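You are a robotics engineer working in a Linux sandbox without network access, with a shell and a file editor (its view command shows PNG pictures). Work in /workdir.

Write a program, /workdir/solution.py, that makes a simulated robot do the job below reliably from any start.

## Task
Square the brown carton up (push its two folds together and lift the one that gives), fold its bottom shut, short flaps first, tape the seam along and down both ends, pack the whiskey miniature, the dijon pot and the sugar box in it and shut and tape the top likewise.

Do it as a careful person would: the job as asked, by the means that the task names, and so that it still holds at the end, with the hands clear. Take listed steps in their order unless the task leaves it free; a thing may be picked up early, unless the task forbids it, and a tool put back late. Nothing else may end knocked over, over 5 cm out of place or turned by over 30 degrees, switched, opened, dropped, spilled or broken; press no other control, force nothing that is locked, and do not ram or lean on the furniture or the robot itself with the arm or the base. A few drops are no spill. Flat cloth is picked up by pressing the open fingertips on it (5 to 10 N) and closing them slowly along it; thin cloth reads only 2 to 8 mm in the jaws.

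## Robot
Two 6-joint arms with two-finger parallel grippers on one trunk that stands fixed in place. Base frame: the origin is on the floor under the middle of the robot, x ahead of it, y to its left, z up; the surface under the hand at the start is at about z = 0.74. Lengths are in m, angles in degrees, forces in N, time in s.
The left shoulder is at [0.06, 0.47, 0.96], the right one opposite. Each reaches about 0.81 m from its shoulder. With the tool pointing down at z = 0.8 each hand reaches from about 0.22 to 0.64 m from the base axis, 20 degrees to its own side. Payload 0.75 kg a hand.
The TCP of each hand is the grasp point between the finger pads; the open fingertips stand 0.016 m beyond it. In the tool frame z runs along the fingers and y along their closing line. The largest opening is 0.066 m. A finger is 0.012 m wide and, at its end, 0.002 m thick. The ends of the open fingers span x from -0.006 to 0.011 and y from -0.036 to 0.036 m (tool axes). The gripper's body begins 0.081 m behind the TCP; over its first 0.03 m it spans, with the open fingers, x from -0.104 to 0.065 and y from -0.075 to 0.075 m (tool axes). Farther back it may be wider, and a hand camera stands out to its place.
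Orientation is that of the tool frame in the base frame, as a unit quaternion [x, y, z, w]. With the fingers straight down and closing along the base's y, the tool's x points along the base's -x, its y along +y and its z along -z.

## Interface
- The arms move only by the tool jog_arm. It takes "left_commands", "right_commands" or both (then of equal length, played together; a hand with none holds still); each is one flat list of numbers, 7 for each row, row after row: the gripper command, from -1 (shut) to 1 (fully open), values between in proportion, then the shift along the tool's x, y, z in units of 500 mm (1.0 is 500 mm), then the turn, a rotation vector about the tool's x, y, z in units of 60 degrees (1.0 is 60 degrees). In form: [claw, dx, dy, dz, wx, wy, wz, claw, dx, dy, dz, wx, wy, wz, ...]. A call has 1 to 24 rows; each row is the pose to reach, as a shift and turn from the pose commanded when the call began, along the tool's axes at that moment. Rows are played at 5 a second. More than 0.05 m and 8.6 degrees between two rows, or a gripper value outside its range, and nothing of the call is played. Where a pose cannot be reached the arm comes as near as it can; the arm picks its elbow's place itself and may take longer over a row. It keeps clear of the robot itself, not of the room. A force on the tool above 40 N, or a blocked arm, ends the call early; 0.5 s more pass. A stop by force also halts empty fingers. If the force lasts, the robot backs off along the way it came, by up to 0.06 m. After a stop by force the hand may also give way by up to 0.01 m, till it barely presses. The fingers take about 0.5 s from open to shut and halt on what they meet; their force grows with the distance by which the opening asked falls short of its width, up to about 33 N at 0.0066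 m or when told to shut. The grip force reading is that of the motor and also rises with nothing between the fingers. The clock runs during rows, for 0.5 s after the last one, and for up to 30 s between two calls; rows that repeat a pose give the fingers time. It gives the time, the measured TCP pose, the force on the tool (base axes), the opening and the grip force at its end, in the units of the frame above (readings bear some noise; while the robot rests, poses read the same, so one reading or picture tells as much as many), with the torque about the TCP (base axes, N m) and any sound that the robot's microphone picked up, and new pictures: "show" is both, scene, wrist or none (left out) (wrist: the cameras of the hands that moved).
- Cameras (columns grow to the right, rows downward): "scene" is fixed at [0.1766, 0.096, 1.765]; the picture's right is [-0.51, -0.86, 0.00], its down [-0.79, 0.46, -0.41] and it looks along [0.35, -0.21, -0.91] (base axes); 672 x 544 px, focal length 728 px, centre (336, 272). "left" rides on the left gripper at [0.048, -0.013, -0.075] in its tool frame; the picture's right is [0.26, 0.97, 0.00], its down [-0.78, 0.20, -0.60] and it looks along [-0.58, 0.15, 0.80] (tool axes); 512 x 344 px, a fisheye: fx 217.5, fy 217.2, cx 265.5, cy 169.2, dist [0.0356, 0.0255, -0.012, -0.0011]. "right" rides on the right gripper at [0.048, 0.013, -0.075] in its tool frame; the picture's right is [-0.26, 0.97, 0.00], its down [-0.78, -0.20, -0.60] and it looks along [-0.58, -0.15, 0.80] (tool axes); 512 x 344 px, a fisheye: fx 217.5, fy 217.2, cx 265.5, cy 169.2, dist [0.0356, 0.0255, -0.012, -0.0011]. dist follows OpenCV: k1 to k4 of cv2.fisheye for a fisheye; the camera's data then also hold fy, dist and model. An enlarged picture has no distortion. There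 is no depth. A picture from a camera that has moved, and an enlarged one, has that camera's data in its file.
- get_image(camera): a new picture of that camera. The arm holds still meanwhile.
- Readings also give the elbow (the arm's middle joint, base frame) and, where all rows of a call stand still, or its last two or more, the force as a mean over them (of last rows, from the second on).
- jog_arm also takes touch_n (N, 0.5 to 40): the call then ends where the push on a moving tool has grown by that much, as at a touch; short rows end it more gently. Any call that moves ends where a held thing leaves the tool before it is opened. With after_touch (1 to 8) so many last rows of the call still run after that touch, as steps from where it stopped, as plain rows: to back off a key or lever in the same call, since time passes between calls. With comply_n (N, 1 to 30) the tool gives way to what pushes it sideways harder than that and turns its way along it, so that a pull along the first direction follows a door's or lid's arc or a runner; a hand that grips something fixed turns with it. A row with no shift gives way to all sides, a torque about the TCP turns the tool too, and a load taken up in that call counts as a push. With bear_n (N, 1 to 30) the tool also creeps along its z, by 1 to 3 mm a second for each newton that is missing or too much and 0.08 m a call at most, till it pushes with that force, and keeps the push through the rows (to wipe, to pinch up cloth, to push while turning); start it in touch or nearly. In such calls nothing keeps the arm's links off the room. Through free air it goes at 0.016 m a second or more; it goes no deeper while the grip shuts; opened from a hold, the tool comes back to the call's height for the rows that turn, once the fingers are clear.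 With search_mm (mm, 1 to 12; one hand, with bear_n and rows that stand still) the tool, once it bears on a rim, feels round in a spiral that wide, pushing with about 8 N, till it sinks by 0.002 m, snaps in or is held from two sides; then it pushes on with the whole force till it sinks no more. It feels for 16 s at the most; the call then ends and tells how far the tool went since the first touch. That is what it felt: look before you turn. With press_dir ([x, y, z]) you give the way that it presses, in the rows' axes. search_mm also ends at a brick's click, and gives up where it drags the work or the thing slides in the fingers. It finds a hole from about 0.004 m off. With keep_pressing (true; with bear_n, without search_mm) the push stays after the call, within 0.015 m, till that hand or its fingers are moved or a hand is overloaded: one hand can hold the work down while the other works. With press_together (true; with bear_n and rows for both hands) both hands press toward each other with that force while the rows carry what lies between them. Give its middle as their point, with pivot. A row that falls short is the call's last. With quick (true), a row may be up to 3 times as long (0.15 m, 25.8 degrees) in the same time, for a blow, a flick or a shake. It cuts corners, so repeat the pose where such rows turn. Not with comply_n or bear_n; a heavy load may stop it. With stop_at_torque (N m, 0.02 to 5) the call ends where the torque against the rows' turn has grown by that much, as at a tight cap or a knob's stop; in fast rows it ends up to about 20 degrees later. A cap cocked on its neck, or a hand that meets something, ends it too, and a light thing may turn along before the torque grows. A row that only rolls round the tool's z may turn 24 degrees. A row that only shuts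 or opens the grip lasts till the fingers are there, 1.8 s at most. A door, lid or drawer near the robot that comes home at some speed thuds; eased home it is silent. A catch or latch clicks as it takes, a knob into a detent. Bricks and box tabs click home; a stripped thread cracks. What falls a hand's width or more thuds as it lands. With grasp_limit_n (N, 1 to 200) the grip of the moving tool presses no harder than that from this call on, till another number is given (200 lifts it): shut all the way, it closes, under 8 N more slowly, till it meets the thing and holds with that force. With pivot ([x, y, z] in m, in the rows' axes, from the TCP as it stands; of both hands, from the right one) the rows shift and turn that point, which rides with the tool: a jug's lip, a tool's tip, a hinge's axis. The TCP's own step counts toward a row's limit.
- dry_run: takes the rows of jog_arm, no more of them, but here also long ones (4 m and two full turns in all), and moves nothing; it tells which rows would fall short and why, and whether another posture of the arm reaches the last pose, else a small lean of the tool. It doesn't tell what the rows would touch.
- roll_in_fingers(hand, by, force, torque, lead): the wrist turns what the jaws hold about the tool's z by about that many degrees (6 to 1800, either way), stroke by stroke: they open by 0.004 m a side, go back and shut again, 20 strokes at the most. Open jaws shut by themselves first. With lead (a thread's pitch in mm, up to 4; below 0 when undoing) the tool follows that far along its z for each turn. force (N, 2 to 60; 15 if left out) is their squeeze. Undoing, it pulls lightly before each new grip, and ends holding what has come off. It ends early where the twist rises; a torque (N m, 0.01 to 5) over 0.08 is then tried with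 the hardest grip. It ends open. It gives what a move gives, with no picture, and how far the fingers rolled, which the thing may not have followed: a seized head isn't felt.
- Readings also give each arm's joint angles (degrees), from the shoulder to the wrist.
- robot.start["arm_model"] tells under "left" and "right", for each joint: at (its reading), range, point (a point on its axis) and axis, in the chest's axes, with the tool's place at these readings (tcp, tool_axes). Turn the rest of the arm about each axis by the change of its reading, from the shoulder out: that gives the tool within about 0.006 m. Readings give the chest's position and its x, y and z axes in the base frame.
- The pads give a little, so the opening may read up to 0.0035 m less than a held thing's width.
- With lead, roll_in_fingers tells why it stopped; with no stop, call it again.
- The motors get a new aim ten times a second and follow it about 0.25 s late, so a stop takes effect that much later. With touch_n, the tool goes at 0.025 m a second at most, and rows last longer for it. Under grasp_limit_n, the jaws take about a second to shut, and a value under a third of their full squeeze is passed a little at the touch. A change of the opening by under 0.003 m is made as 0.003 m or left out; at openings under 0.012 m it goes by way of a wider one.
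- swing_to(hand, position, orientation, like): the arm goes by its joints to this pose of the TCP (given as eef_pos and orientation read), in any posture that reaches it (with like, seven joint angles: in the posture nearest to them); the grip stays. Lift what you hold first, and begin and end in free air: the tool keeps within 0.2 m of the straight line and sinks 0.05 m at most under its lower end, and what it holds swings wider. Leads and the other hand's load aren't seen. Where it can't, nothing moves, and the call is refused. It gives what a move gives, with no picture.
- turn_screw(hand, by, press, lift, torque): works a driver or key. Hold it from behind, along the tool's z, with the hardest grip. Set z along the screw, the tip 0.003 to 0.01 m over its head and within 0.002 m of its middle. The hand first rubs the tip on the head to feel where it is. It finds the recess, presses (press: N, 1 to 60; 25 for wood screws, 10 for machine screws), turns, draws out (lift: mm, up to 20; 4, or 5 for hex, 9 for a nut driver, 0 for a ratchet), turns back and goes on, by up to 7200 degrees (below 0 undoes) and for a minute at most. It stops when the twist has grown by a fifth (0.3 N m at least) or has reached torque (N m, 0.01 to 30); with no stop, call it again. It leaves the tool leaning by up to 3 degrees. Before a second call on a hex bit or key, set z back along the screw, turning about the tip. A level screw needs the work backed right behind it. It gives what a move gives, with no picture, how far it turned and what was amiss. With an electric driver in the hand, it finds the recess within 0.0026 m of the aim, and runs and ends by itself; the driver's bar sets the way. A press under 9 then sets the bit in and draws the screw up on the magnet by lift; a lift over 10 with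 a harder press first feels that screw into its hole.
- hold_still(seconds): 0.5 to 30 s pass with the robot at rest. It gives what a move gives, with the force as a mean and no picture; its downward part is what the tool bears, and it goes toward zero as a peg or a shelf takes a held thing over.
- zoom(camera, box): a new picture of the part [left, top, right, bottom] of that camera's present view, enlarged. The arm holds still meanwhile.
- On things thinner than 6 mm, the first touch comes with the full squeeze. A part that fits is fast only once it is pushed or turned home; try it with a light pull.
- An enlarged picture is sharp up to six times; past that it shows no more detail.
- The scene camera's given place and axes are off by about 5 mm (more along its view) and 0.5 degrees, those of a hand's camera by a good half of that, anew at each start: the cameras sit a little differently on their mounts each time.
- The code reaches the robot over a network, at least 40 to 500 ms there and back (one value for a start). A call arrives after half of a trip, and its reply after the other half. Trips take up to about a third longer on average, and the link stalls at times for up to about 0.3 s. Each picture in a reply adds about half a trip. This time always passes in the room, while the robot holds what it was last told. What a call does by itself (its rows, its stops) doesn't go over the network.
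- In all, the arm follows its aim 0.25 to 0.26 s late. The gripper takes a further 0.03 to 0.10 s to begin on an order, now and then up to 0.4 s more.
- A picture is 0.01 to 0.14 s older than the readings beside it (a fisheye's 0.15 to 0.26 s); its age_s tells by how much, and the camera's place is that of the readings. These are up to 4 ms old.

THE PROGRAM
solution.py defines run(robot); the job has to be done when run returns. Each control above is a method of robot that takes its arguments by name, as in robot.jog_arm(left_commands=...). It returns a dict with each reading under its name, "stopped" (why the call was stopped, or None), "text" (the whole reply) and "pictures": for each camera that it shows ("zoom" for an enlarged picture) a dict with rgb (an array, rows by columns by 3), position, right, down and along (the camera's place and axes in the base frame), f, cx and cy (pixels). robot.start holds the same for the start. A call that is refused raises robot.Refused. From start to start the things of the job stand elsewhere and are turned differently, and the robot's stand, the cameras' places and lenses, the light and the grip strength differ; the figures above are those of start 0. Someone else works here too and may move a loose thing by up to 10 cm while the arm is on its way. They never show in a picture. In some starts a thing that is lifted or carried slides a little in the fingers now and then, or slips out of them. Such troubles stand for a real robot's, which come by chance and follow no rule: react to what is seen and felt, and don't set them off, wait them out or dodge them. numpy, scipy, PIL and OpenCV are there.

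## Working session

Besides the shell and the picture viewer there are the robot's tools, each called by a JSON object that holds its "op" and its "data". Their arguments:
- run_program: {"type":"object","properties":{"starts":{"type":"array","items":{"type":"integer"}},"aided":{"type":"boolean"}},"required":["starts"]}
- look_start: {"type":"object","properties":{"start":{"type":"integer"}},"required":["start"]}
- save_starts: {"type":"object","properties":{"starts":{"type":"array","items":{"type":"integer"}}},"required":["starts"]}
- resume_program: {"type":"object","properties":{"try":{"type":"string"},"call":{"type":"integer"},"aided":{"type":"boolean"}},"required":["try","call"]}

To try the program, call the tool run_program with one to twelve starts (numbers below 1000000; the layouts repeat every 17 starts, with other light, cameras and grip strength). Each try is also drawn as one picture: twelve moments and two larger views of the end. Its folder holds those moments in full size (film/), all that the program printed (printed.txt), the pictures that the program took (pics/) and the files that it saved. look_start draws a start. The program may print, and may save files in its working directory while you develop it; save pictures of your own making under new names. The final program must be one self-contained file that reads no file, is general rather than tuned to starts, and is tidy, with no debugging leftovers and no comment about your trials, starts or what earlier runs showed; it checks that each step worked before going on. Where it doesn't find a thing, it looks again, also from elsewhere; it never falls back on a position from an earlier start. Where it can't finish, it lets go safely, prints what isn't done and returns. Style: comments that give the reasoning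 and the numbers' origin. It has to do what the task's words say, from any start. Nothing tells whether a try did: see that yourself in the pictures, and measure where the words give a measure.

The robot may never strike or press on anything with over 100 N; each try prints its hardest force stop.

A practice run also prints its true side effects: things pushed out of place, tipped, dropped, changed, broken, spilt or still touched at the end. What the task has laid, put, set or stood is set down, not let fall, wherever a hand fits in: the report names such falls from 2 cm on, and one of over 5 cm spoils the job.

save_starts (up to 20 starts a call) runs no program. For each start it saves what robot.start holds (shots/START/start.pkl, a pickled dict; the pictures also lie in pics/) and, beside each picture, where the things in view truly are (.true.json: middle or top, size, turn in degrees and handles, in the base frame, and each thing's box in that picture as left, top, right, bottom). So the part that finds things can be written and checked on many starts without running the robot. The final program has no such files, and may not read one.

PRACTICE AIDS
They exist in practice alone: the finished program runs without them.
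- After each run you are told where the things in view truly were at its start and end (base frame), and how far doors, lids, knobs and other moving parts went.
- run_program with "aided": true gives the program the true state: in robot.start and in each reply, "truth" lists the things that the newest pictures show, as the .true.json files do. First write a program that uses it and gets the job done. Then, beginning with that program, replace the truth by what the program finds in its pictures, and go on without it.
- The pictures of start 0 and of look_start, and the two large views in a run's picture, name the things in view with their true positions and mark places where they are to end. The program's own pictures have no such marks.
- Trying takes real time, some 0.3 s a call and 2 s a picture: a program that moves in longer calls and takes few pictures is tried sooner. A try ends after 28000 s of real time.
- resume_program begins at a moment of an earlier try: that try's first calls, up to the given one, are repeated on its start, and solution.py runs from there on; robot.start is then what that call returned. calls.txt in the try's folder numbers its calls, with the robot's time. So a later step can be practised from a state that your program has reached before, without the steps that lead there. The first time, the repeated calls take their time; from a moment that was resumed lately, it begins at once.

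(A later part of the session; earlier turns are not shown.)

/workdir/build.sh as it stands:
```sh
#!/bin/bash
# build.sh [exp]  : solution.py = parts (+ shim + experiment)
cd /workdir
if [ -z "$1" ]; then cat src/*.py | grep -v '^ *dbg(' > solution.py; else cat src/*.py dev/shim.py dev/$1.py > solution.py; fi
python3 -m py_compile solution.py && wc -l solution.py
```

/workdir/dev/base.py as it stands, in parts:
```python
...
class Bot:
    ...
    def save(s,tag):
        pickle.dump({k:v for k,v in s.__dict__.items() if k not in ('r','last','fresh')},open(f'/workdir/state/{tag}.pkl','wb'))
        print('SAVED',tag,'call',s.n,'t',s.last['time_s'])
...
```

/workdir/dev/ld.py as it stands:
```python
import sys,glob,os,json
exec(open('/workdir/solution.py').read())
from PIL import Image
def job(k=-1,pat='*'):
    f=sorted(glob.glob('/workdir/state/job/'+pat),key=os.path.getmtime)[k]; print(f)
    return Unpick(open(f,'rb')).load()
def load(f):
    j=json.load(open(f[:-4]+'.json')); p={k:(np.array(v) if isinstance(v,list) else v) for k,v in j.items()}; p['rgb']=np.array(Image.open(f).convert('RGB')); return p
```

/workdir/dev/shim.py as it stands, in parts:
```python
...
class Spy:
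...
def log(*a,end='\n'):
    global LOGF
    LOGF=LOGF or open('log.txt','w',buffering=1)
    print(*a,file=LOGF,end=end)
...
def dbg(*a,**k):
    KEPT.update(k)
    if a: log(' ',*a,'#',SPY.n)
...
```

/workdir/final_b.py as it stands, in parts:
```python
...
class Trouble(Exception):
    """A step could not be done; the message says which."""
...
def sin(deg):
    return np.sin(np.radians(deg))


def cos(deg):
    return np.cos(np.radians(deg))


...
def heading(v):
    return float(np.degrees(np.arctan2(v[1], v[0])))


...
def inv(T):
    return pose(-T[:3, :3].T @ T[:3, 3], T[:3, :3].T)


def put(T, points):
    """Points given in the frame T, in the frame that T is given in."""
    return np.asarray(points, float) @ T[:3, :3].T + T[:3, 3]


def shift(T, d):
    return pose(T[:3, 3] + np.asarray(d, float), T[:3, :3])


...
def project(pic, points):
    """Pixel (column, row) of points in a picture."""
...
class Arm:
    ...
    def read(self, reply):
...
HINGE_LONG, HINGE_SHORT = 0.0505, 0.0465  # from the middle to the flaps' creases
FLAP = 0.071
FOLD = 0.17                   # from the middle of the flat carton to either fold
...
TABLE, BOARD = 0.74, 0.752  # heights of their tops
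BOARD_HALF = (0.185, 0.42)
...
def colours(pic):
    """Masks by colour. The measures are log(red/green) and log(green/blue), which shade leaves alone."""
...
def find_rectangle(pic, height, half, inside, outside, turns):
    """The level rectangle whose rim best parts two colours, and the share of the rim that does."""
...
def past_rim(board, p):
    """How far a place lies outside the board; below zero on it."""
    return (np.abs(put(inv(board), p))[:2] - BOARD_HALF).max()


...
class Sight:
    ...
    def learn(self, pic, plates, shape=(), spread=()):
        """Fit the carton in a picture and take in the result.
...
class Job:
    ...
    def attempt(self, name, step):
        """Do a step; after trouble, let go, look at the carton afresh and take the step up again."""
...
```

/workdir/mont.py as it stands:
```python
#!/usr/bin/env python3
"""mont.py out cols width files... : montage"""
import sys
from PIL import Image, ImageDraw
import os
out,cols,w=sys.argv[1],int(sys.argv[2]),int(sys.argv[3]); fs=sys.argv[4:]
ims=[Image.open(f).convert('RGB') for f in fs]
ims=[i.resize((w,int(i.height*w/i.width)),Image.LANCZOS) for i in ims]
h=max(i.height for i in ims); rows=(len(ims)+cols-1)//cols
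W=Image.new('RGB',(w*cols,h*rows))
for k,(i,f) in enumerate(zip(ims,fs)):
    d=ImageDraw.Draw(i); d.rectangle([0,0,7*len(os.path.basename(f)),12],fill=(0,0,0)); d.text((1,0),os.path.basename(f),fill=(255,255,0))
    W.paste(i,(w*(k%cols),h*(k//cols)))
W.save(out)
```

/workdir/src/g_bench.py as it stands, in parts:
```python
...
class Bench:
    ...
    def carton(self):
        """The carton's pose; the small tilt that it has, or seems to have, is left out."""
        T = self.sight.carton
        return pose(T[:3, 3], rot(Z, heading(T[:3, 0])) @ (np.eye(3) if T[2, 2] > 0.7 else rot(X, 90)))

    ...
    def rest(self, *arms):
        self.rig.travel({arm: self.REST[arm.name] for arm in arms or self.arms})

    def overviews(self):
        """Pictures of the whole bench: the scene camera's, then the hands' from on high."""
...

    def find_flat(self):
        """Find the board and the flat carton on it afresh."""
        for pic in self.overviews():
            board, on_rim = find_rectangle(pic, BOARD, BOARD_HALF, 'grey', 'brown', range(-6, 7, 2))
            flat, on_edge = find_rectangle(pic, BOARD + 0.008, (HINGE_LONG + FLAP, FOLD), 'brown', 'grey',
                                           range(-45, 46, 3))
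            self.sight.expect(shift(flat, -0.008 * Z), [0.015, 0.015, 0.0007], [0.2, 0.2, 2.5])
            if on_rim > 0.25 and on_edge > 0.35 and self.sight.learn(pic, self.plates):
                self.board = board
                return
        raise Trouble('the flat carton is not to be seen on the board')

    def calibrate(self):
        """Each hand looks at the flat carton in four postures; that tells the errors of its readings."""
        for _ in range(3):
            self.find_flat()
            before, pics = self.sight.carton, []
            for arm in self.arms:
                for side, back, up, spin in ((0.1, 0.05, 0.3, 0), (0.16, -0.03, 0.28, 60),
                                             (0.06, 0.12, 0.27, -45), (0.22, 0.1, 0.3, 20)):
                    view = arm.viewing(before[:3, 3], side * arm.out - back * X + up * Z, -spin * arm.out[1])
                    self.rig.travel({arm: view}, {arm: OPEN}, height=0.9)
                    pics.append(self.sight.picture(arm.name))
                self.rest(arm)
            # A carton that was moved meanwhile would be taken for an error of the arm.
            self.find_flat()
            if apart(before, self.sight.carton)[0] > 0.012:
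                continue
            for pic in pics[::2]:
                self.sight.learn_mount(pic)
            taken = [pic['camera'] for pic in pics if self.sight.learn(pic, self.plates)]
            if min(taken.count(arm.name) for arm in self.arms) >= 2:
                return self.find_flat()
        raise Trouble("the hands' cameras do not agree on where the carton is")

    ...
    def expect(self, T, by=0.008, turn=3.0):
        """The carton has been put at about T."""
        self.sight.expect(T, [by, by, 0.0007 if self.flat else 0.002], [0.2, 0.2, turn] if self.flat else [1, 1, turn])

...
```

View /workdir/v/a.png

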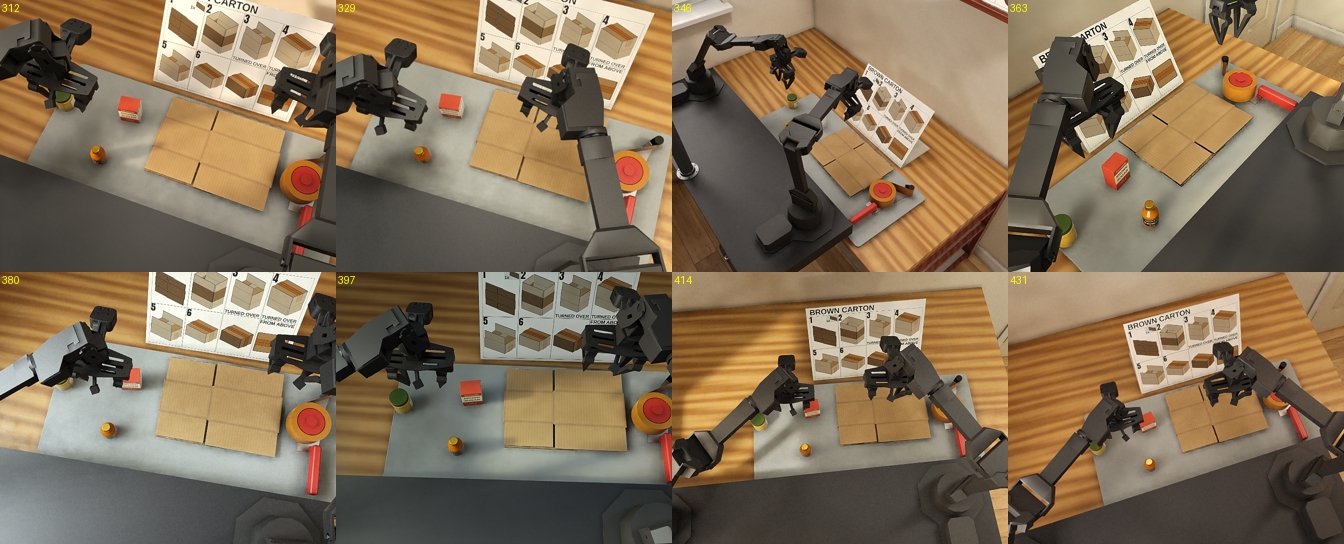

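```bash
cd /workdir
python3 - <<'E'
import sys; sys.path.insert(0,'dev')
p='/workdir/src/g_bench.py'; s=open(p).read()
a=s.index('    def find_flat(self):'); b=s.index('    def calibrate(self):')
s=s[:a]+'''    def find_flat(self):
        """Find the flat carton afresh."""
        for pic in self.overviews():
            flat, on_edge = find_rectangle(pic, BOARD + 0.008, (HINGE_LONG + FLAP, FOLD), 'brown', 'grey',
                                           range(-45, 46, 3))
            # A hand's camera looks some degrees astray as long as the arm's errors are not known.
            by = 0.015 if pic['camera'] == 'scene' else 0.04
            self.sight.expect(shift(flat, -0.008 * Z), [by, by, 0.0007], [0.2, 0.2, 2.5])
            dbg('flat', pic['camera'], flat[:2, 3], round(on_edge, 2))
            if on_edge > 0.35 and self.sight.learn(pic, self.plates):
                return
        raise Trouble('the flat carton is not to be seen')

    def find_board(self):
        """Find the board under the carton; the hands look too if the robot hides much of its rim."""
        best = 0.25
        for pic in self.overviews():
            board, on_rim = find_rectangle(pic, BOARD, BOARD_HALF, 'grey', 'brown', range(-6, 7, 2))
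            dbg('board', pic['camera'], board[:2, 3], round(heading(board[:3, 0])), round(on_rim, 2))
            if on_rim > best and past_rim(board, self.carton[:3, 3]) < 0:
                self.board, best = board, on_rim
            if best > ENOUGH:
                break
        if self.board is None:
            raise Trouble('the packing board is not to be seen')

'''+s[b:]
s=s.replace('''                return self.find_flat()
        raise Trouble("the hands''','''                self.find_flat()
                return self.find_board()
        raise Trouble("the hands''')
open(p,'w').write(s)
E
cat > dev/exp.py <<'E'
ENOUGH=2
def run(robot):
    global SPY,JOB
    SPY=Spy(robot); JOB=Job(SPY); b=JOB.bench
    JOB.attempt('cal',b.calibrate); b.rest(); SPY.get_image(camera='scene')
    T=SPY.truth; log('Q',' '.join(QS)); log('carton',b.carton[:3,3],round(heading(b.carton[:3,0]),1),'true',(np.array(T['brown carton']['centre'])+T['back wall']['centre'])/2,T['brown carton']['yaw'])
    log('board true',T['grey packing board']['centre'],T['grey packing board']['yaw'],'off',b.left.offset.round(1),b.right.offset.round(1))
E
./build.sh exp
```

```text
2518 solution.py
```

{"op": "run_program", "data": {"starts": [227,306,346,363,218], "aided": true}}

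```text
start 227: the program ran to its end; ended at 181 s after 122 calls; force stops 0; side effects: none; picture: runs/153_start227/film.png
truly, at the start (base frame, m): brown carton middle [0.403, -0.232, 0.754], turned -91.0 degrees; whiskey miniature middle [0.273, -0.007, 0.792], turned -127.0 degrees; brown carton inside top [0.358, -0.231, 0.825], turned -91.0 degrees; dijon pot middle [0.397, 0.154, 0.785], turned 68.0 degrees; sugar box middle [0.425, -0.04, 0.791], turned 97.0 degrees; brown carton back wall middle [0.4, -0.372, 0.763], turned to 178.0 degrees (shut 90.0, open 0.0); brown carton right wall middle [0.4, -0.402, 0.756], turned to 2.0 degrees (shut 90.0, open 0.0); brown carton back top flap middle [0.487, -0.373, 0.763], turned to 0.0 degrees (shut 90.0, open 0.0); brown carton back bottom flap middle [0.314, -0.37, 0.763], turned to 0.0 degrees (shut 90.0, open 0.0); brown carton right top flap middle [0.482, -0.403, 0.756], turned to -0.0 degrees (shut 90.0, open 0.0); brown carton right bottom flap middle [0.318, -0.4, 0.756], turned to -0.0 degrees (shut 90.0, open 0.0); red tape gun middle [0.346, -0.553, 0.781], turned -1.0 degrees; brown carton left bottom flap middle [0.321, -0.2, 0.76], turned to 0.0 degrees (shut 90.0, open 0.0); brown carton left wall middle [0.403, -0.202, 0.76], turned to 2.0 degrees (shut 90.0, open 0.0); grey packing board middle [0.352, -0.238, 0.746], turned -91.0 degrees; brown carton front bottom flap middle [0.316, -0.23, 0.754], turned to 0.0 degrees (shut 90.0, open 0.0)
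truly, at the end (base frame, m): brown carton middle [0.403, -0.232, 0.754], turned -91.0 degrees; whiskey miniature middle [0.273, -0.007, 0.792], turned -127.0 degrees; brown carton inside top [0.358, -0.231, 0.825], turned -91.0 degrees; dijon pot middle [0.397, 0.154, 0.785], turned 68.0 degrees; sugar box middle [0.425, -0.04, 0.791], turned 97.0 degrees; red tape gun middle [0.346, -0.553, 0.781], turned -1.0 degrees
truly, parts that move: brown carton back wall turns from 90 (shut) to 0 (open) degrees: 178 at the start, 178 to 178 on the way, 178 at the end; brown carton right wall turns from 90 (shut) to 0 (open) degrees: 2 at the start, 2 to 2 on the way, 2 at the end; brown carton back top flap turns from 90 (shut) to 0 (open) degrees: 0 at the start, 0 to 0 on the way, 0 at the end; brown carton back bottom flap turns from 90 (shut) to 0 (open) degrees: 0 at the start, 0 to 0 on the way, 0 at the end; brown carton right top flap turns from 90 (shut) to 0 (open) degrees: -0 at the start, -0 to -0 on the way, -0 at the end; brown carton right bottom flap turns from 90 (shut) to 0 (open) degrees: -0 at the start, -0 to -0 on the way, -0 at the end; brown carton left bottom flap turns from 90 (shut) to 0 (open) degrees: 0 at the start, 0 to 0 on the way, 0 at the end; brown carton left wall turns from 90 (shut) to 0 (open) degrees: 2 at the start, 2 to 2 on the way, 2 at the end

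start 306: the program ran to its end; ended at 140 s after 108 calls; force stops 0; side effects: none; picture: runs/153_start306/film.png
truly, at the start (base frame, m): whiskey miniature middle [0.468, 0.252, 0.759], turned 3.0 degrees; brown carton inside top [0.43, -0.153, 0.825], turned -89.0 degrees; dijon pot middle [0.45, 0.055, 0.785], turned -140.0 degrees; sugar box middle [0.632, 0.076, 0.791], turned 143.0 degrees; brown carton left bottom flap middle [0.392, -0.124, 0.76], turned to 0.0 degrees (shut 90.0, open 0.0); brown carton front bottom flap middle [0.389, -0.154, 0.754], turned to 0.0 degrees (shut 90.0, open 0.0); brown carton back bottom flap middle [0.392, -0.294, 0.763], turned to 0.0 degrees (shut 90.0, open 0.0); brown carton left wall middle [0.474, -0.122, 0.76], turned to 2.0 degrees (shut 90.0, open 0.0); brown carton right bottom flap middle [0.396, -0.324, 0.756], turned to -0.0 degrees (shut 90.0, open 0.0); brown carton back wall middle [0.478, -0.292, 0.763], turned to 178.0 degrees (shut 90.0, open 0.0); grey packing board middle [0.502, -0.222, 0.746], turned -89.0 degrees; brown carton right wall middle [0.479, -0.323, 0.756], turned to 2.0 degrees (shut 90.0, open 0.0); brown carton left top flap middle [0.557, -0.121, 0.76], turned to 0.0 degrees (shut 90.0, open 0.0); brown carton front top flap middle [0.561, -0.151, 0.754], turned to 0.0 degrees (shut 90.0, open 0.0); brown carton back top flap middle [0.564, -0.291, 0.763], turned to 0.0 degrees (shut 90.0, open 0.0); brown carton right top flap middle [0.561, -0.321, 0.756], turned to -0.0 degrees (shut 90.0, open 0.0)
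truly, at the end (base frame, m): whiskey miniature middle [0.468, 0.252, 0.759], turned 3.0 degrees; brown carton inside top [0.43, -0.153, 0.825], turned -89.0 degrees; dijon pot middle [0.45, 0.055, 0.785], turned -140.0 degrees; sugar box middle [0.632, 0.076, 0.791], turned 143.0 degrees
truly, parts that move: brown carton left bottom flap turns from 90 (shut) to 0 (open) degrees: 0 at the start, 0 to 0 on the way, 0 at the end; brown carton front bottom flap turns from 90 (shut) to 0 (open) degrees: 0 at the start, 0 to 0 on the way, 0 at the end; brown carton back bottom flap turns from 90 (shut) to 0 (open) degrees: 0 at the start, 0 to 0 on the way, 0 at the end; brown carton left wall turns from 90 (shut) to 0 (open) degrees: 2 at the start, 2 to 2 on the way, 2 at the end; brown carton right bottom flap turns from 90 (shut) to 0 (open) degrees: -0 at the start, -0 to -0 on the way, -0 at the end; brown carton back wall turns from 90 (shut) to 0 (open) degrees: 178 at the start, 178 to 178 on the way, 178 at the end; brown carton right wall turns from 90 (shut) to 0 (open) degrees: 2 at the start, 2 to 2 on the way, 2 at the end; brown carton left top flap turns from 90 (shut) to 0 (open) degrees: 0 at the start, 0 to 0 on the way, 0 at the end

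start 346: the program ran to its end; ended at 178 s after 116 calls; force stops 0; side effects: none; picture: runs/153_start346/film.png
truly, at the start (base frame, m): whiskey miniature middle [0.273, -0.007, 0.792], turned -127.0 degrees; brown carton inside top [0.358, -0.231, 0.825], turned -91.0 degrees; dijon pot middle [0.397, 0.154, 0.785], turned 68.0 degrees; sugar box middle [0.425, -0.04, 0.791], turned 97.0 degrees; brown carton back bottom flap middle [0.314, -0.37, 0.763], turned to 0.0 degrees (shut 90.0, open 0.0); brown carton back wall middle [0.4, -0.372, 0.763], turned to 178.0 degrees (shut 90.0, open 0.0); brown carton front bottom flap middle [0.316, -0.23, 0.754], turned to 0.0 degrees (shut 90.0, open 0.0); brown carton left bottom flap middle [0.321, -0.2, 0.76], turned to 0.0 degrees (shut 90.0, open 0.0); brown carton left wall middle [0.403, -0.202, 0.76], turned to 2.0 degrees (shut 90.0, open 0.0); grey packing board middle [0.352, -0.238, 0.746], turned -91.0 degrees; brown carton back top flap middle [0.487, -0.373, 0.763], turned to 0.0 degrees (shut 90.0, open 0.0); brown carton front top flap middle [0.489, -0.233, 0.754], turned to 0.0 degrees (shut 90.0, open 0.0); brown carton left top flap middle [0.486, -0.203, 0.76], turned to 0.0 degrees (shut 90.0, open 0.0); red tape gun middle [0.346, -0.553, 0.781], turned -1.0 degrees; carton leaflet middle [0.657, -0.265, 0.873], turned -90.0 degrees
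truly, at the end (base frame, m): brown carton middle [0.403, -0.232, 0.754], turned -91.0 degrees; whiskey miniature middle [0.273, -0.007, 0.792], turned -127.0 degrees; brown carton inside top [0.358, -0.231, 0.825], turned -91.0 degrees; dijon pot middle [0.397, 0.154, 0.785], turned 68.0 degrees; sugar box middle [0.425, -0.04, 0.791], turned 97.0 degrees; red tape gun middle [0.346, -0.553, 0.781], turned -1.0 degrees
truly, parts that move: brown carton back bottom flap turns from 90 (shut) to 0 (open) degrees: 0 at the start, 0 to 0 on the way, 0 at the end; brown carton back wall turns from 90 (shut) to 0 (open) degrees: 178 at the start, 178 to 178 on the way, 178 at the end; brown carton front bottom flap turns from 90 (shut) to 0 (open) degrees: 0 at the start, 0 to 0 on the way, 0 at the end; brown carton left bottom flap turns from 90 (shut) to 0 (open) degrees: 0 at the start, 0 to 0 on the way, 0 at the end; brown carton left wall turns from 90 (shut) to 0 (open) degrees: 2 at the start, 2 to 2 on the way, 2 at the end; brown carton back top flap turns from 90 (shut) to 0 (open) degrees: 0 at the start, 0 to 0 on the way, 0 at the end; brown carton front top flap turns from 90 (shut) to 0 (open) degrees: 0 at the start, 0 to 0 on the way, 0 at the end; brown carton left top flap turns from 90 (shut) to 0 (open) degrees: 0 at the start, 0 to 0 on the way, 0 at the end

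start 363: the program ran to its end; ended at 172 s after 112 calls; force stops 0; side effects: none; picture: runs/153_start363/film.png
truly, at the start (base frame, m): brown carton middle [0.403, -0.232, 0.754], turned -91.0 degrees; whiskey miniature middle [0.273, -0.007, 0.792], turned -127.0 degrees; brown carton inside top [0.358, -0.231, 0.825], turned -91.0 degrees; dijon pot middle [0.397, 0.154, 0.785], turned 68.0 degrees; sugar box middle [0.425, -0.04, 0.791], turned 97.0 degrees; brown carton back bottom flap middle [0.314, -0.37, 0.763], turned to 0.0 degrees (shut 90.0, open 0.0); brown carton back wall middle [0.4, -0.372, 0.763], turned to 178.0 degrees (shut 90.0, open 0.0); red tape gun middle [0.346, -0.553, 0.781], turned -1.0 degrees; brown carton back top flap middle [0.487, -0.373, 0.763], turned to 0.0 degrees (shut 90.0, open 0.0); brown carton front bottom flap middle [0.316, -0.23, 0.754], turned to 0.0 degrees (shut 90.0, open 0.0); grey packing board middle [0.352, -0.238, 0.746], turned -91.0 degrees; brown carton left bottom flap middle [0.321, -0.2, 0.76], turned to 0.0 degrees (shut 90.0, open 0.0); brown carton left wall middle [0.403, -0.202, 0.76], turned to 2.0 degrees (shut 90.0, open 0.0); brown carton front top flap middle [0.489, -0.233, 0.754], turned to 0.0 degrees (shut 90.0, open 0.0); brown carton left top flap middle [0.486, -0.203, 0.76], turned to 0.0 degrees (shut 90.0, open 0.0); carton leaflet middle [0.657, -0.265, 0.873], turned -90.0 degrees
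truly, at the end (base frame, m): brown carton middle [0.403, -0.232, 0.754], turned -91.0 degrees; whiskey miniature middle [0.273, -0.007, 0.792], turned -127.0 degrees; brown carton inside top [0.358, -0.231, 0.825], turned -91.0 degrees; dijon pot middle [0.397, 0.154, 0.785], turned 68.0 degrees; sugar box middle [0.425, -0.04, 0.791], turned 97.0 degrees; red tape gun middle [0.346, -0.553, 0.781], turned -1.0 degrees
truly, parts that move: brown carton back bottom flap turns from 90 (shut) to 0 (open) degrees: 0 at the start, 0 to 0 on the way, 0 at the end; brown carton back wall turns from 90 (shut) to 0 (open) degrees: 178 at the start, 178 to 178 on the way, 178 at the end; brown carton back top flap turns from 90 (shut) to 0 (open) degrees: 0 at the start, 0 to 0 on the way, 0 at the end; brown carton front bottom flap turns from 90 (shut) to 0 (open) degrees: 0 at the start, 0 to 0 on the way, 0 at the end; brown carton left bottom flap turns from 90 (shut) to 0 (open) degrees: 0 at the start, 0 to 0 on the way, 0 at the end; brown carton left wall turns from 90 (shut) to 0 (open) degrees: 2 at the start, 2 to 2 on the way, 2 at the end; brown carton front top flap turns from 90 (shut) to 0 (open) degrees: 0 at the start, 0 to 0 on the way, 0 at the end; brown carton left top flap turns from 90 (shut) to 0 (open) degrees: 0 at the start, 0 to 0 on the way, 0 at the end

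start 218: the program ran to its end; ended at 147 s after 109 calls; force stops 0; side effects: none; picture: runs/153_start218/film.png
truly, at the start (base frame, m): brown carton middle [0.36, -0.263, 0.754], turned -85.0 degrees; whiskey miniature middle [0.314, -0.007, 0.792], turned 22.0 degrees; brown carton inside top [0.316, -0.267, 0.825], turned -85.0 degrees; dijon pot middle [0.338, 0.137, 0.778], turned -74.0 degrees; sugar box middle [0.49, -0.057, 0.791], turned -41.0 degrees; brown carton back wall middle [0.373, -0.402, 0.763], turned to 178.0 degrees (shut 90.0, open 0.0); brown carton back bottom flap middle [0.287, -0.41, 0.763], turned to 0.0 degrees (shut 90.0, open 0.0); brown carton right wall middle [0.376, -0.432, 0.756], turned to 2.0 degrees (shut 90.0, open 0.0); brown carton right bottom flap middle [0.294, -0.44, 0.756], turned to -0.0 degrees (shut 90.0, open 0.0); brown carton back top flap middle [0.459, -0.394, 0.763], turned to 0.0 degrees (shut 90.0, open 0.0); brown carton right top flap middle [0.458, -0.424, 0.756], turned to -0.0 degrees (shut 90.0, open 0.0); red tape gun middle [0.352, -0.625, 0.781], turned 1.0 degrees; brown carton left wall middle [0.357, -0.233, 0.76], turned to 2.0 degrees (shut 90.0, open 0.0); brown carton left top flap middle [0.439, -0.225, 0.76], turned to 0.0 degrees (shut 90.0, open 0.0); grey packing board middle [0.349, -0.31, 0.746], turned -89.0 degrees; brown carton left bottom flap middle [0.275, -0.241, 0.76], turned to 0.0 degrees (shut 90.0, open 0.0)
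truly, at the end (base frame, m): brown carton middle [0.36, -0.263, 0.754], turned -85.0 degrees; whiskey miniature middle [0.314, -0.007, 0.792], turned 22.0 degrees; brown carton inside top [0.316, -0.267, 0.825], turned -85.0 degrees; dijon pot middle [0.338, 0.137, 0.778], turned -74.0 degrees; sugar box middle [0.49, -0.057, 0.791], turned -41.0 degrees; red tape gun middle [0.352, -0.625, 0.781], turned 1.0 degrees; brown carton right bottom flap middle [0.294, -0.44, 0.756], turned to -0.0 degrees (shut 90.0, open 0.0)
truly, parts that move: brown carton back wall turns from 90 (shut) to 0 (open) degrees: 178 at the start, 178 to 178 on the way, 178 at the end; brown carton back bottom flap turns from 90 (shut) to 0 (open) degrees: 0 at the start, 0 to 0 on the way, 0 at the end; brown carton right wall turns from 90 (shut) to 0 (open) degrees: 2 at the start, 2 to 2 on the way, 2 at the end; brown carton right bottom flap turns from 90 (shut) to 0 (open) degrees: -0 at the start, -0 to -0 on the way, -0 at the end; brown carton back top flap turns from 90 (shut) to 0 (open) degrees: 0 at the start, 0 to 0 on the way, 0 at the end; brown carton right top flap turns from 90 (shut) to 0 (open) degrees: -0 at the start, -0 to -0 on the way, -0 at the end; brown carton left wall turns from 90 (shut) to 0 (open) degrees: 2 at the start, 2 to 2 on the way, 2 at the end; brown carton left top flap turns from 90 (shut) to 0 (open) degrees: 0 at the start, 0 to 0 on the way, 0 at the end
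```

```bash
cd /workdir && for s in 227 306 346 363 218; do echo "== $s"; cut -c1-200 runs/153_start$s/log.txt; done; F=""; for s in 227 306 346 363 218; do F="$F $(ls runs/153_start$s/pics/*_scene.png | sort | tail -1)"; done; python3 mont.py v/a.png 3 448 $F
```

```text
== 227
  flat scene [ 0.4  -0.31] 0.62 # 7
  flat scene [ 0.405 -0.305] 0.6 # 69
  flat scene [ 0.405 -0.3  ] 0.63 # 76
  board scene [ 0.42  -0.235] 0 0.24 # 83
  board right [ 0.41  -0.245] 0 0.3 # 89
  board left [ 0.35 -0.24] 0 0.28 # 101
  board right [ 0.355 -0.25 ] 0 0.26 # 111
Q s0.86 s0.86 l0.79 l0.79 l0.83 l0.86 r0.73 r0.76 r0.72 r0.85 s0.86
carton [ 0.406 -0.298  0.752] -1.0 true [ 0.402 -0.302  0.758] -91.0
board true [0.352, -0.238, 0.746] -91.0 off [-1.   0.1  0.6  1.9 -0.4 -3.1] [-3.2 -0.2 -0.1  9.7 -1.6 -1.6]
== 306
  flat scene [ 0.475 -0.225] 0.94 # 5
  flat scene [ 0.475 -0.225] 0.92 # 62
  flat scene [ 0.475 -0.225] 0.92 # 67
  board scene [ 0.5   -0.225] 2 0.63 # 74
  board right [ 0.495 -0.225] 0 0.66 # 79
  board left [ 0.5   -0.225] 2 0.62 # 88
  board right [ 0.495 -0.225] 2 0.67 # 99
Q s0.91 s0.91 l0.77 l0.73 l0.84 l0.81 r0.63 r0.80 r0.76 r0.83 s0.91
carton [ 0.474 -0.225  0.752] 1.4 true [ 0.476 -0.222  0.758] -89.0
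board true [0.502, -0.222, 0.746] -89.0 off [ 0.6  0.2  0.1 -2.4  0.9 -3.7] [-0.5  0.1 -0.5  0.6  1.6  1.6]
== 346
  flat scene [ 0.375 -0.3  ] 0.46 # 7
  flat scene [ 0.375 -0.3  ] 0.46 # 69
  flat scene [ 0.395 -0.305] 0.46 # 76
  board scene [ 0.35 -0.24] 0 0.35 # 81
  board right [ 0.35  -0.255] 0 0.35 # 86
  board left [ 0.35  -0.235] 0 0.29 # 97
  board right [ 0.36 -0.26] 0 0.31 # 106
Q s0.66 s0.67 l0.85 l0.83 l0.86 l0.88 r0.75 r0.79 r0.79 r0.81 s0.63
carton [ 0.399 -0.3    0.752] -0.3 true [ 0.402 -0.302  0.758] -91.0
board true [0.352, -0.238, 0.746] -91.0 off [-0.6 -0.3  0.4  1.6  0.3 -1.8] [-2.8 -0.2 -0.3  9.1 -1.1 -1.7]
== 363
  flat scene [ 0.4   -0.295] 0.62 # 5
  flat scene [ 0.4   -0.295] 0.63 # 70
  flat scene [ 0.405 -0.295] 0.62 # 75
  board scene [ 0.4   -0.235] 0 0.32 # 80
  board right [ 0.41  -0.245] 0 0.29 # 85
  board left [ 0.355 -0.24 ] 0 0.27 # 93
  board right [ 0.355 -0.245] 0 0.26 # 102
Q s0.90 s0.90 l0.74 l0.73 l0.80 l0.75 r0.72 r0.87 r0.76 r0.85 s0.90
carton [ 0.407 -0.297  0.752] -0.4 true [ 0.402 -0.302  0.758] -91.0
board true [0.352, -0.238, 0.746] -91.0 off [-1.1 -0.1  0.6  1.8 -0.1 -2.2] [-3.1 -0.1 -0.4  9.7 -1.5 -2.3]
== 218
  flat scene [ 0.365 -0.335] 0.73 # 5
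  flat scene [ 0.365 -0.34 ] 0.72 # 70
  flat scene [ 0.365 -0.335] 0.74 # 75
  board scene [ 0.325 -0.32 ] 6 0.25 # 81
  board right [ 0.35 -0.31] 0 0.45 # 85
  board left [ 0.345 -0.31 ] 0 0.38 # 93
  board right [ 0.355 -0.31 ] 0 0.36 # 101
Q s0.73 s0.74 l0.83 l0.83 l0.87 l0.90 r0.67 r0.71 r0.78 r0.80 s0.73
carton [ 0.367 -0.335  0.752] 5.7 true [ 0.366 -0.333  0.758] -85.0
board true [0.349, -0.31, 0.746] -89.0 off [ 0.5  0.   0.  -0.2 -1.4 -1.2] [ 1.8 -0.   0.2 -5.5 -0.6 -0.5]
```

View /workdir/v/a.png

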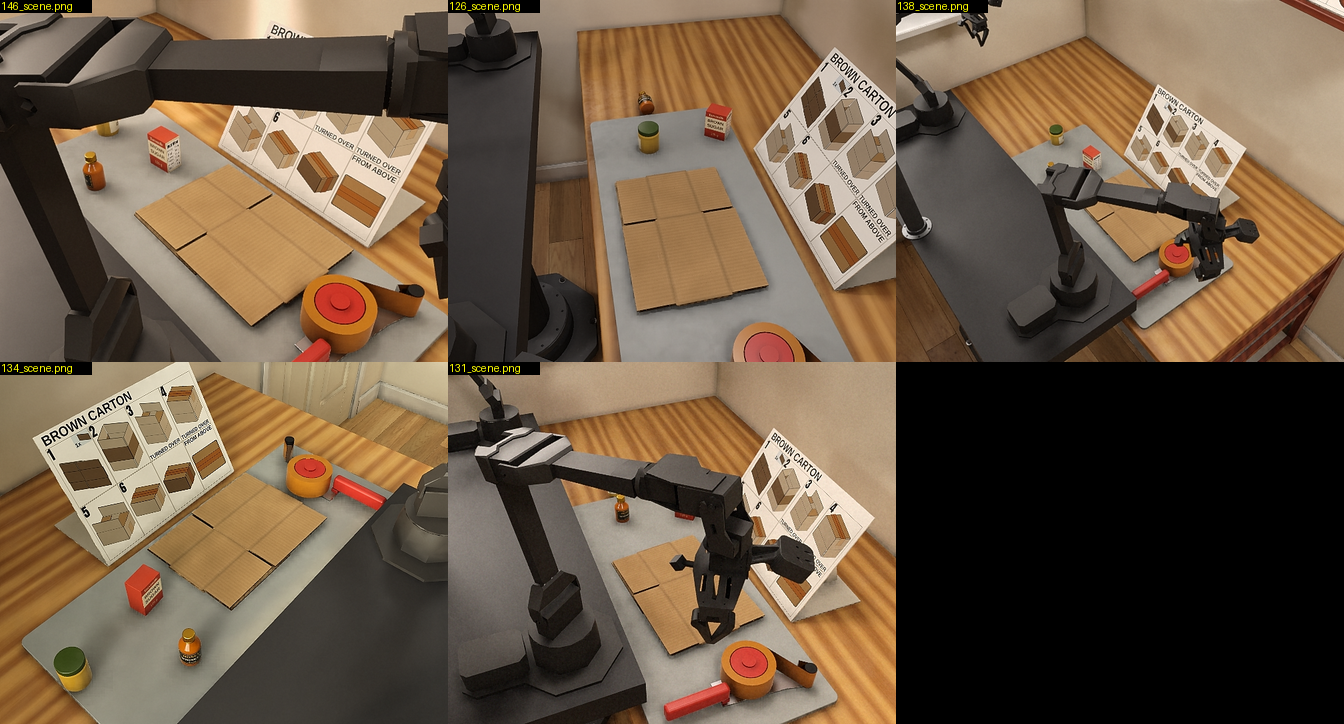

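```bash
cd /workdir && cat > /tmp/t.py <<'E'
exec(open('/workdir/dev/ld.py').read())
ims=[]
for s in (227,363,346,218):
    P=sorted(glob.glob(f'/workdir/runs/153_start{s}/pics/*_scene.png'))
    pic=load(P[-1]); x, y = np.mgrid[0.1:0.8:0.0025, -0.8:0.3:0.0025]
    px=project(pic, np.dstack([x, y, np.full_like(x, BOARD)])).astype(np.float32); m=colours(pic)
    a=cv2.remap(pic['rgb'],px,None,cv2.INTER_LINEAR); b=cv2.remap((128+127*m['grey']-127*m['brown'].astype(int)).astype(np.uint8),px,None,cv2.INTER_LINEAR,borderValue=128)
    ims.append(np.hstack([a[::-1,::-1],np.dstack([b[::-1,::-1]]*3)]))
Image.fromarray(np.vstack(ims)).save('/workdir/v/a.png'); print(BOARD_HALF)
E
python3 /tmp/t.py
```

```text
(0.185, 0.42)
```

View /workdir/v/a.png

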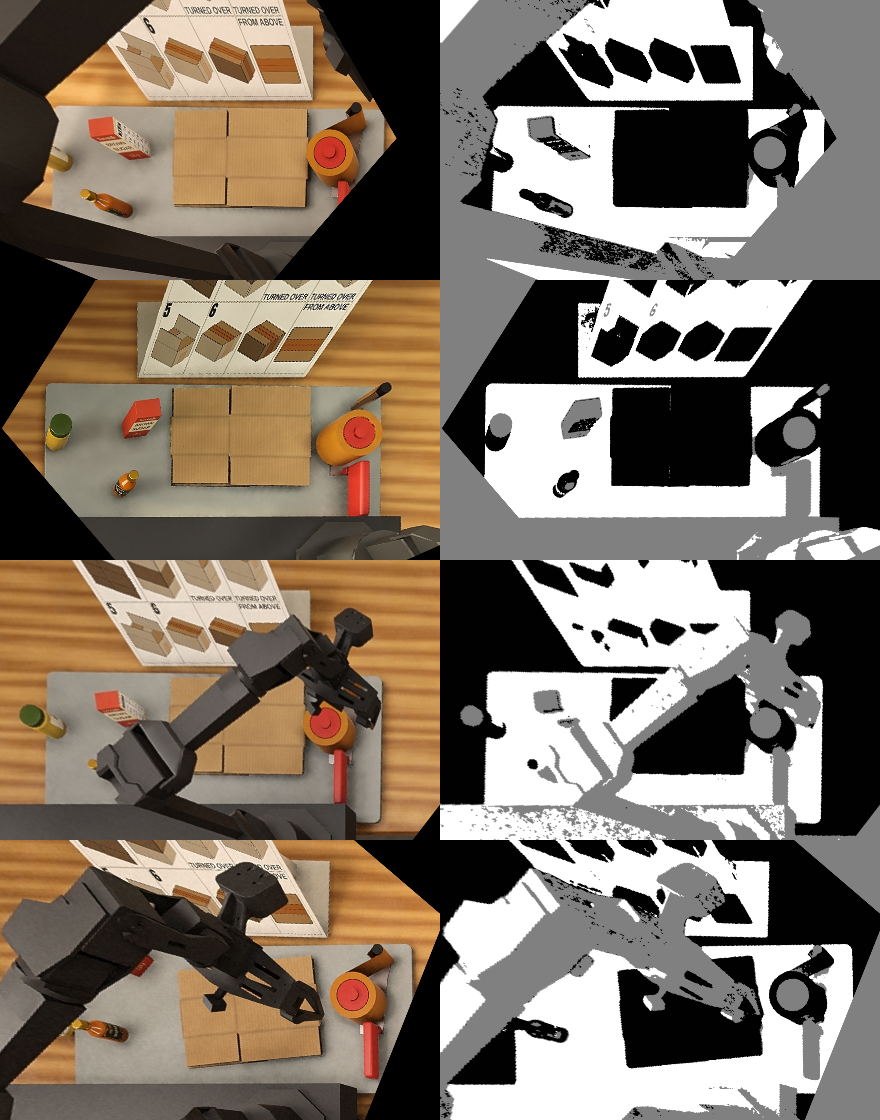

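```bash
cd /workdir && cat > /tmp/t.py <<'E'
exec(open('/workdir/dev/ld.py').read())
TR={}
for f in glob.glob('/workdir/shots/*/pics/000_*.true.json'):
    j=json.load(open(f)); j=j if isinstance(j,list) else j.get('things',j)
    for t in j:
        if t['name']=='grey packing board': TR[int(f.split('/')[3])%17]=np.array(t['centre'][:2])
def fr(pic,flat,paint,area,band=0.025):
    cell=0.005; half=BOARD_HALF
    x, y = np.mgrid[0:1:cell, -1:0.8:cell]; P=np.dstack([x, y, np.full_like(x, BOARD)])
    pixels = project(pic, P).astype(np.float32); masks = colours(pic)
    tv = cv2.remap(masks['grey'].astype(np.float32) - masks['brown'], pixels, None, cv2.INTER_LINEAR)
    if paint is not None:
        q=np.abs(put(inv(flat),P)); tv[(q[...,0]<HINGE_LONG+FLAP+0.005)&(q[...,1]<FOLD+0.005)]=paint
    n = int((np.hypot(*half) + band) / cell) + 1
    dx, dy = np.mgrid[-n:n + 1, -n:n + 1] * cell
    best = (-1.0, None)
    for turn in range(-6,7,2):
        beyond = np.maximum(np.abs(dx * cos(turn) + dy * sin(turn)) - half[0], np.abs(dy * cos(turn) - dx * sin(turn)) - half[1])
        rim = (-np.sign(beyond) * (np.abs(beyond) < band)).astype(np.float32)
        score = cv2.filter2D(tv, -1, rim / np.abs(rim).sum(), borderType=cv2.BORDER_CONSTANT)
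        if area: score+=cv2.filter2D(np.minimum(tv,0), -1, ((beyond<0)*area/np.abs(rim).sum()).astype(np.float32), borderType=cv2.BORDER_CONSTANT)
        k = score.argmax()
        best = max(best, (score.flat[k], np.array([x.flat[k], y.flat[k]])), key=lambda b: b[0])
    return best
for d in sorted(glob.glob('/workdir/runs/1[45][013]_start[23]*')):
    f=sorted(glob.glob(d+'/pics/*_scene.png'),key=lambda f:int(os.path.basename(f).split('_')[0]))[1]
    pic=load(f); s=int(d[-3:])
    flat, on_edge = find_rectangle(pic, BOARD + 0.008, (HINGE_LONG + FLAP, FOLD), 'brown', 'grey', range(-45, 46, 3))
    R=[fr(pic,flat,*v) for v in ((None,0),(0,0),(1,0),(1,0,0.012),(None,0,0.012))]
    if R[0][0]<0.7: print(s,s%17,'  '.join(f"{r[0]:.2f} {((r[1]-TR[s%17])*1e3).round().astype(int)}" for r in R))
E
python3 /tmp/t.py
```

```text
200 13 0.68 [-10  -8]  0.68 [-10  -8]  0.69 [-10  -8]  0.63 [-10  -8]  0.63 [-10  -8]
201 14 0.62 [ 1 -5]  0.61 [ 1 -5]  0.62 [ 1 -5]  0.62 [ 1 -5]  0.62 [ 1 -5]
203 16 0.43 [ 3 10]  0.43 [ 3 10]  0.43 [ 3 10]  0.42 [ 3 10]  0.42 [ 3 10]
206 2 0.64 [13  2]  0.64 [13  2]  0.64 [13  2]  0.61 [13  2]  0.61 [13  2]
210 6 0.30 [48  3]  0.36 [-7  3]  0.43 [-7  3]  0.40 [-2  3]  0.35 [3 3]
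212 8 0.49 [-7  0]  0.49 [-7  0]  0.49 [-7  0]  0.51 [-7  0]  0.51 [-7  0]
215 11 0.57 [5 5]  0.57 [5 5]  0.57 [5 5]  0.56 [5 5]  0.56 [5 5]
218 14 0.28 [1 0]  0.28 [1 0]  0.28 [1 0]  0.29 [1 0]  0.29 [1 0]
220 16 0.52 [-7 10]  0.52 [-7 10]  0.52 [-7 10]  0.53 [-7 10]  0.53 [-7 10]
223 2 0.43 [-12  -8]  0.43 [-12  -8]  0.43 [-12  -8]  0.43 [-12  -8]  0.43 [-12  -8]
227 6 0.20 [393 173]  0.23 [-7 -7]  0.30 [-7 -7]  0.35 [-7 -7]  0.25 [383 173]
227 6 0.21 [393 173]  0.25 [ -7 -12]  0.33 [ -7 -12]  0.37 [ -7 -12]  0.25 [ -2 -12]
218 14 0.28 [1 0]  0.28 [1 0]  0.28 [1 0]  0.30 [1 0]  0.30 [1 0]
227 6 0.21 [393 173]  0.26 [ -7 -12]  0.33 [ -7 -12]  0.37 [ -7 -12]  0.25 [ -7 -12]
306 0 0.64 [-2  2]  0.64 [-2  2]  0.64 [-2  2]  0.58 [-2  2]  0.58 [-2  2]
346 6 0.38 [-22   3]  0.38 [-22   3]  0.43 [-22   3]  0.46 [-22   3]  0.46 [-22   3]
363 6 0.32 [48  3]  0.35 [-2  3]  0.42 [-7  3]  0.44 [-2  3]  0.37 [3 3]
```

```bash
cd /workdir && grep -n "picture('scene')\|'scene'" src/*.py | cut -c1-150; grep -n "def square_up" -A50 src/i_erect.py | cut -d- -f2-; sed -n 15,60p src/h_goods.py; sed -n 135,165p src/h_goods.py
```

```text
src/f_sight.py:11:    SLOTS = {'scene': 6, 'left': 12, 'right': 24}  # after the carton's six; a hand has mount, then joints
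src/f_sight.py:20:        self.eye = np.array(rig.robot.start['pictures']['scene']['position'])
src/g_bench.py:65:        yield self.sight.picture('scene')
src/g_bench.py:77:            by = 0.015 if pic['camera'] == 'scene' else 0.04
src/g_bench.py:129:        pic = self.sight.picture('scene')
src/g_bench.py:150:            pic, found = self.sight.picture('scene'), []
src/g_bench.py:171:            pics = self.glance([arm.name for arm in arms] + ['scene'], swing=12)
src/g_bench.py:172:            if sum(pic['camera'] != 'scene' for pic in pics) >= (len(arms) if attempt == 0 else 1):
src/g_bench.py:177:                pic = self.sight.picture('scene')
src/h_goods.py:150:            pic = self.sight.picture('scene')
src/k_tape.py:22:        found = find_gun(self.sight.picture('scene'))
41:def square_up(bench):
    """Push the folds together, lift the right one, which gives, and bend the creases past square."""
    height = 0.0092  # the flat carton gives only if the right fold is pushed just over its crease, 8.4 mm up
    for _ in range(8):
        if bench.flat:
            draw_in(bench)
            bench.inspect()
        opener = Opener(bench)
        try:
            opener.take_up()
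            amiss = opener.buckle(height) if bench.flat else None
            # Unequal steps keep the tries from going round in a circle.
            height += {'too high': -0.001, 'too low': 0.0007, None: 0}[amiss]
            if not amiss:
                opener.swing()
        except Trouble as why:
            print(f'Squaring up again: {why}')
        opener.let_go()
        bench.find_lying(opener.flat)
        if not bench.flat:
            bench.inspect()
            if abs(bench.skew) <= 8:
                return
    raise Trouble('the carton does not stay square')


class Opener:
    """Opens the carton between both hands.

    The long wall on the board stays there: the left hand stops it, and the right one swings the rest up. The
    fingers that push into a fold are shut, since one alone wedges itself in.
    """

    STRADDLE = 0.02  # the opening of the jaws when they have the right fold between them

    def __init__(self, bench):
        self.rig, self.left, self.right = bench.rig, bench.left, bench.right
        self.push = 0.011  # the arms are soft: aiming this far into both folds presses with about 15 N
        self.flat = bench.carton if bench.flat else bench.carton @ inv(bench.lying(bench.skew))  # its frame when flat
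        self.flat[2, 3] = BOARD
        self.angle = 0 if bench.flat else 90 - bench.skew
        self.zero = dict.fromkeys(bench.arms, 0.0)  # where each hand feels the board

    def at(self, arm, inward, z, tilt=35):
        return self.flat @ tip_at((FOLD - inward) * arm.out + (z + self.zero[arm]) * Z, slanted(arm, tilt))

    def tip(self, arm):
        return put(inv(self.flat) @ arm.pose, FINGERTIP * Z) - self.zero[arm] * Z

    def rising(self, angle, push):
        """The right fold, which swings up about the short wall's lower crease, 0.14 m from it."""
             'dijon pot': (-0.062, 0.0, 0, 0)}

    def __init__(self, bench):
        self.bench, self.rig, self.sight, self.arm = bench, bench.rig, bench.sight, bench.left
        self.at = {}     # where each was last seen or put
        self.aside = {}  # where each waits to be packed

    def spot(self, name, pic, near):
        """The good's pose in a picture, or None; patches of its colour are tried from the nearest on."""
        good, edges = GOODS[name], Edges(pic)
        patches = [pixel for pixel, _ in blobs(pic, good.colour, BOARD + 0.04, 0.00012)]
        patches.sort(key=lambda pixel: norm(on_plane(pic, pixel, BOARD + 0.04) - near))
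        for pixel in patches[:3]:
            if norm(on_plane(pic, pixel, BOARD + 0.04) - near) < 0.4:
                T, quality = fit_good(pic, edges, good, pixel, self.bench.board)
                if quality > 0.5:
                    return T
        return None

    def find(self, name, height=LOW):
        """Look from right above where the good should be; failing that, all over the left of the bench."""
        places = [self.at[name][:3, 3]] if name in self.at else []
        places += [np.array([x, y, BOARD + 0.04]) for y in (0.1, 0.35, -0.1) for x in (0.33, 0.52)]
        for place in places:
            for _ in range(3):
                away = level(place - self.arm.shoulder)
                view = self.arm.viewing(place, (height - 0.64) * Z - 0.05 * away, heading(away))
                self.rig.travel({self.arm: view}, {self.arm: OPEN}, height)
                T = self.spot(name, self.sight.picture('left'), place)
                if T is None:
                    break
                self.at[name] = T
                if norm((T[:3, 3] - place)[:2]) < 0.04:
                    return T
                place = T[:3, 3]
        raise Trouble(f'the {name} is not to be found')

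    def clear(self, T, name, floor):
        """Can the open hand be at T: within reach, off the ground, the wall, the carton and the other goods?"""
        fingers = [[0, s * y, z] for s in (1, -1) for y, z in ((0.046, -0.01), (0.056, -0.035), (0.066, -0.06))]
        points = put(T, np.vstack([HULL, fingers, [[0, 0, -0.1], [0, 0, -0.15], [0, 0, -0.2]]]))
        beside = [(np.hypot(*(points - P[:3, 3])[:, :2].T) < 0.042) & (points[:, 2] < P[2, 3] + 0.06)
                  for other, P in self.at.items() if other != name]
        if not self.bench.flat:
            # The flaps that hang outward take up 0.07 m all round.
            beside.append((np.abs(put(inv(self.bench.carton), points)) < [LONG + 0.07, SHORT + 0.07, 0.12]).all(1))
            self.at[name] = pose([*arm.pose[:2, 3], BOARD + 0.04])
            return False
        finally:
            if not held():
                arm.holding = None
        arm.holding = None
        rig.grip({arm: min(OPEN, arm.opening + 0.012)})
        self.at[name] = arm.pose @ inv(G) @ now
        rig.go({arm: [shift(arm.goal, descent * Z), arm.above(arm.goal, height)]}, step=0.015)
        return place is Q

    def set_aside(self):
        """Stand the goods in a row on the left, the nearest first: the carton needs the room."""
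        if not self.aside:
            self.bench.rest()
            pic = self.sight.picture('scene')
            for name in GOODS:
                T = self.spot(name, pic, put(self.bench.board, [0, 0.35, 0.04]))
                self.at[name] = self.find(name) if T is None else T
            order = sorted(GOODS, key=lambda name: norm(self.at[name][:3, 3] - self.arm.shoulder))
            self.aside = dict(zip(order, self.ASIDE))
        for name, place in self.aside.items():
            self.stand(name, place)

    def stand(self, name, place, height=LOW):
        """Bring a good to a place on the table, upright."""
        good = GOODS[name]
        for _ in range(6):
            T = self.find(name, height)
            standing = T[2, 2] > 0.8
            if standing and norm(T[:2, 3] - place) < 0.03:
```

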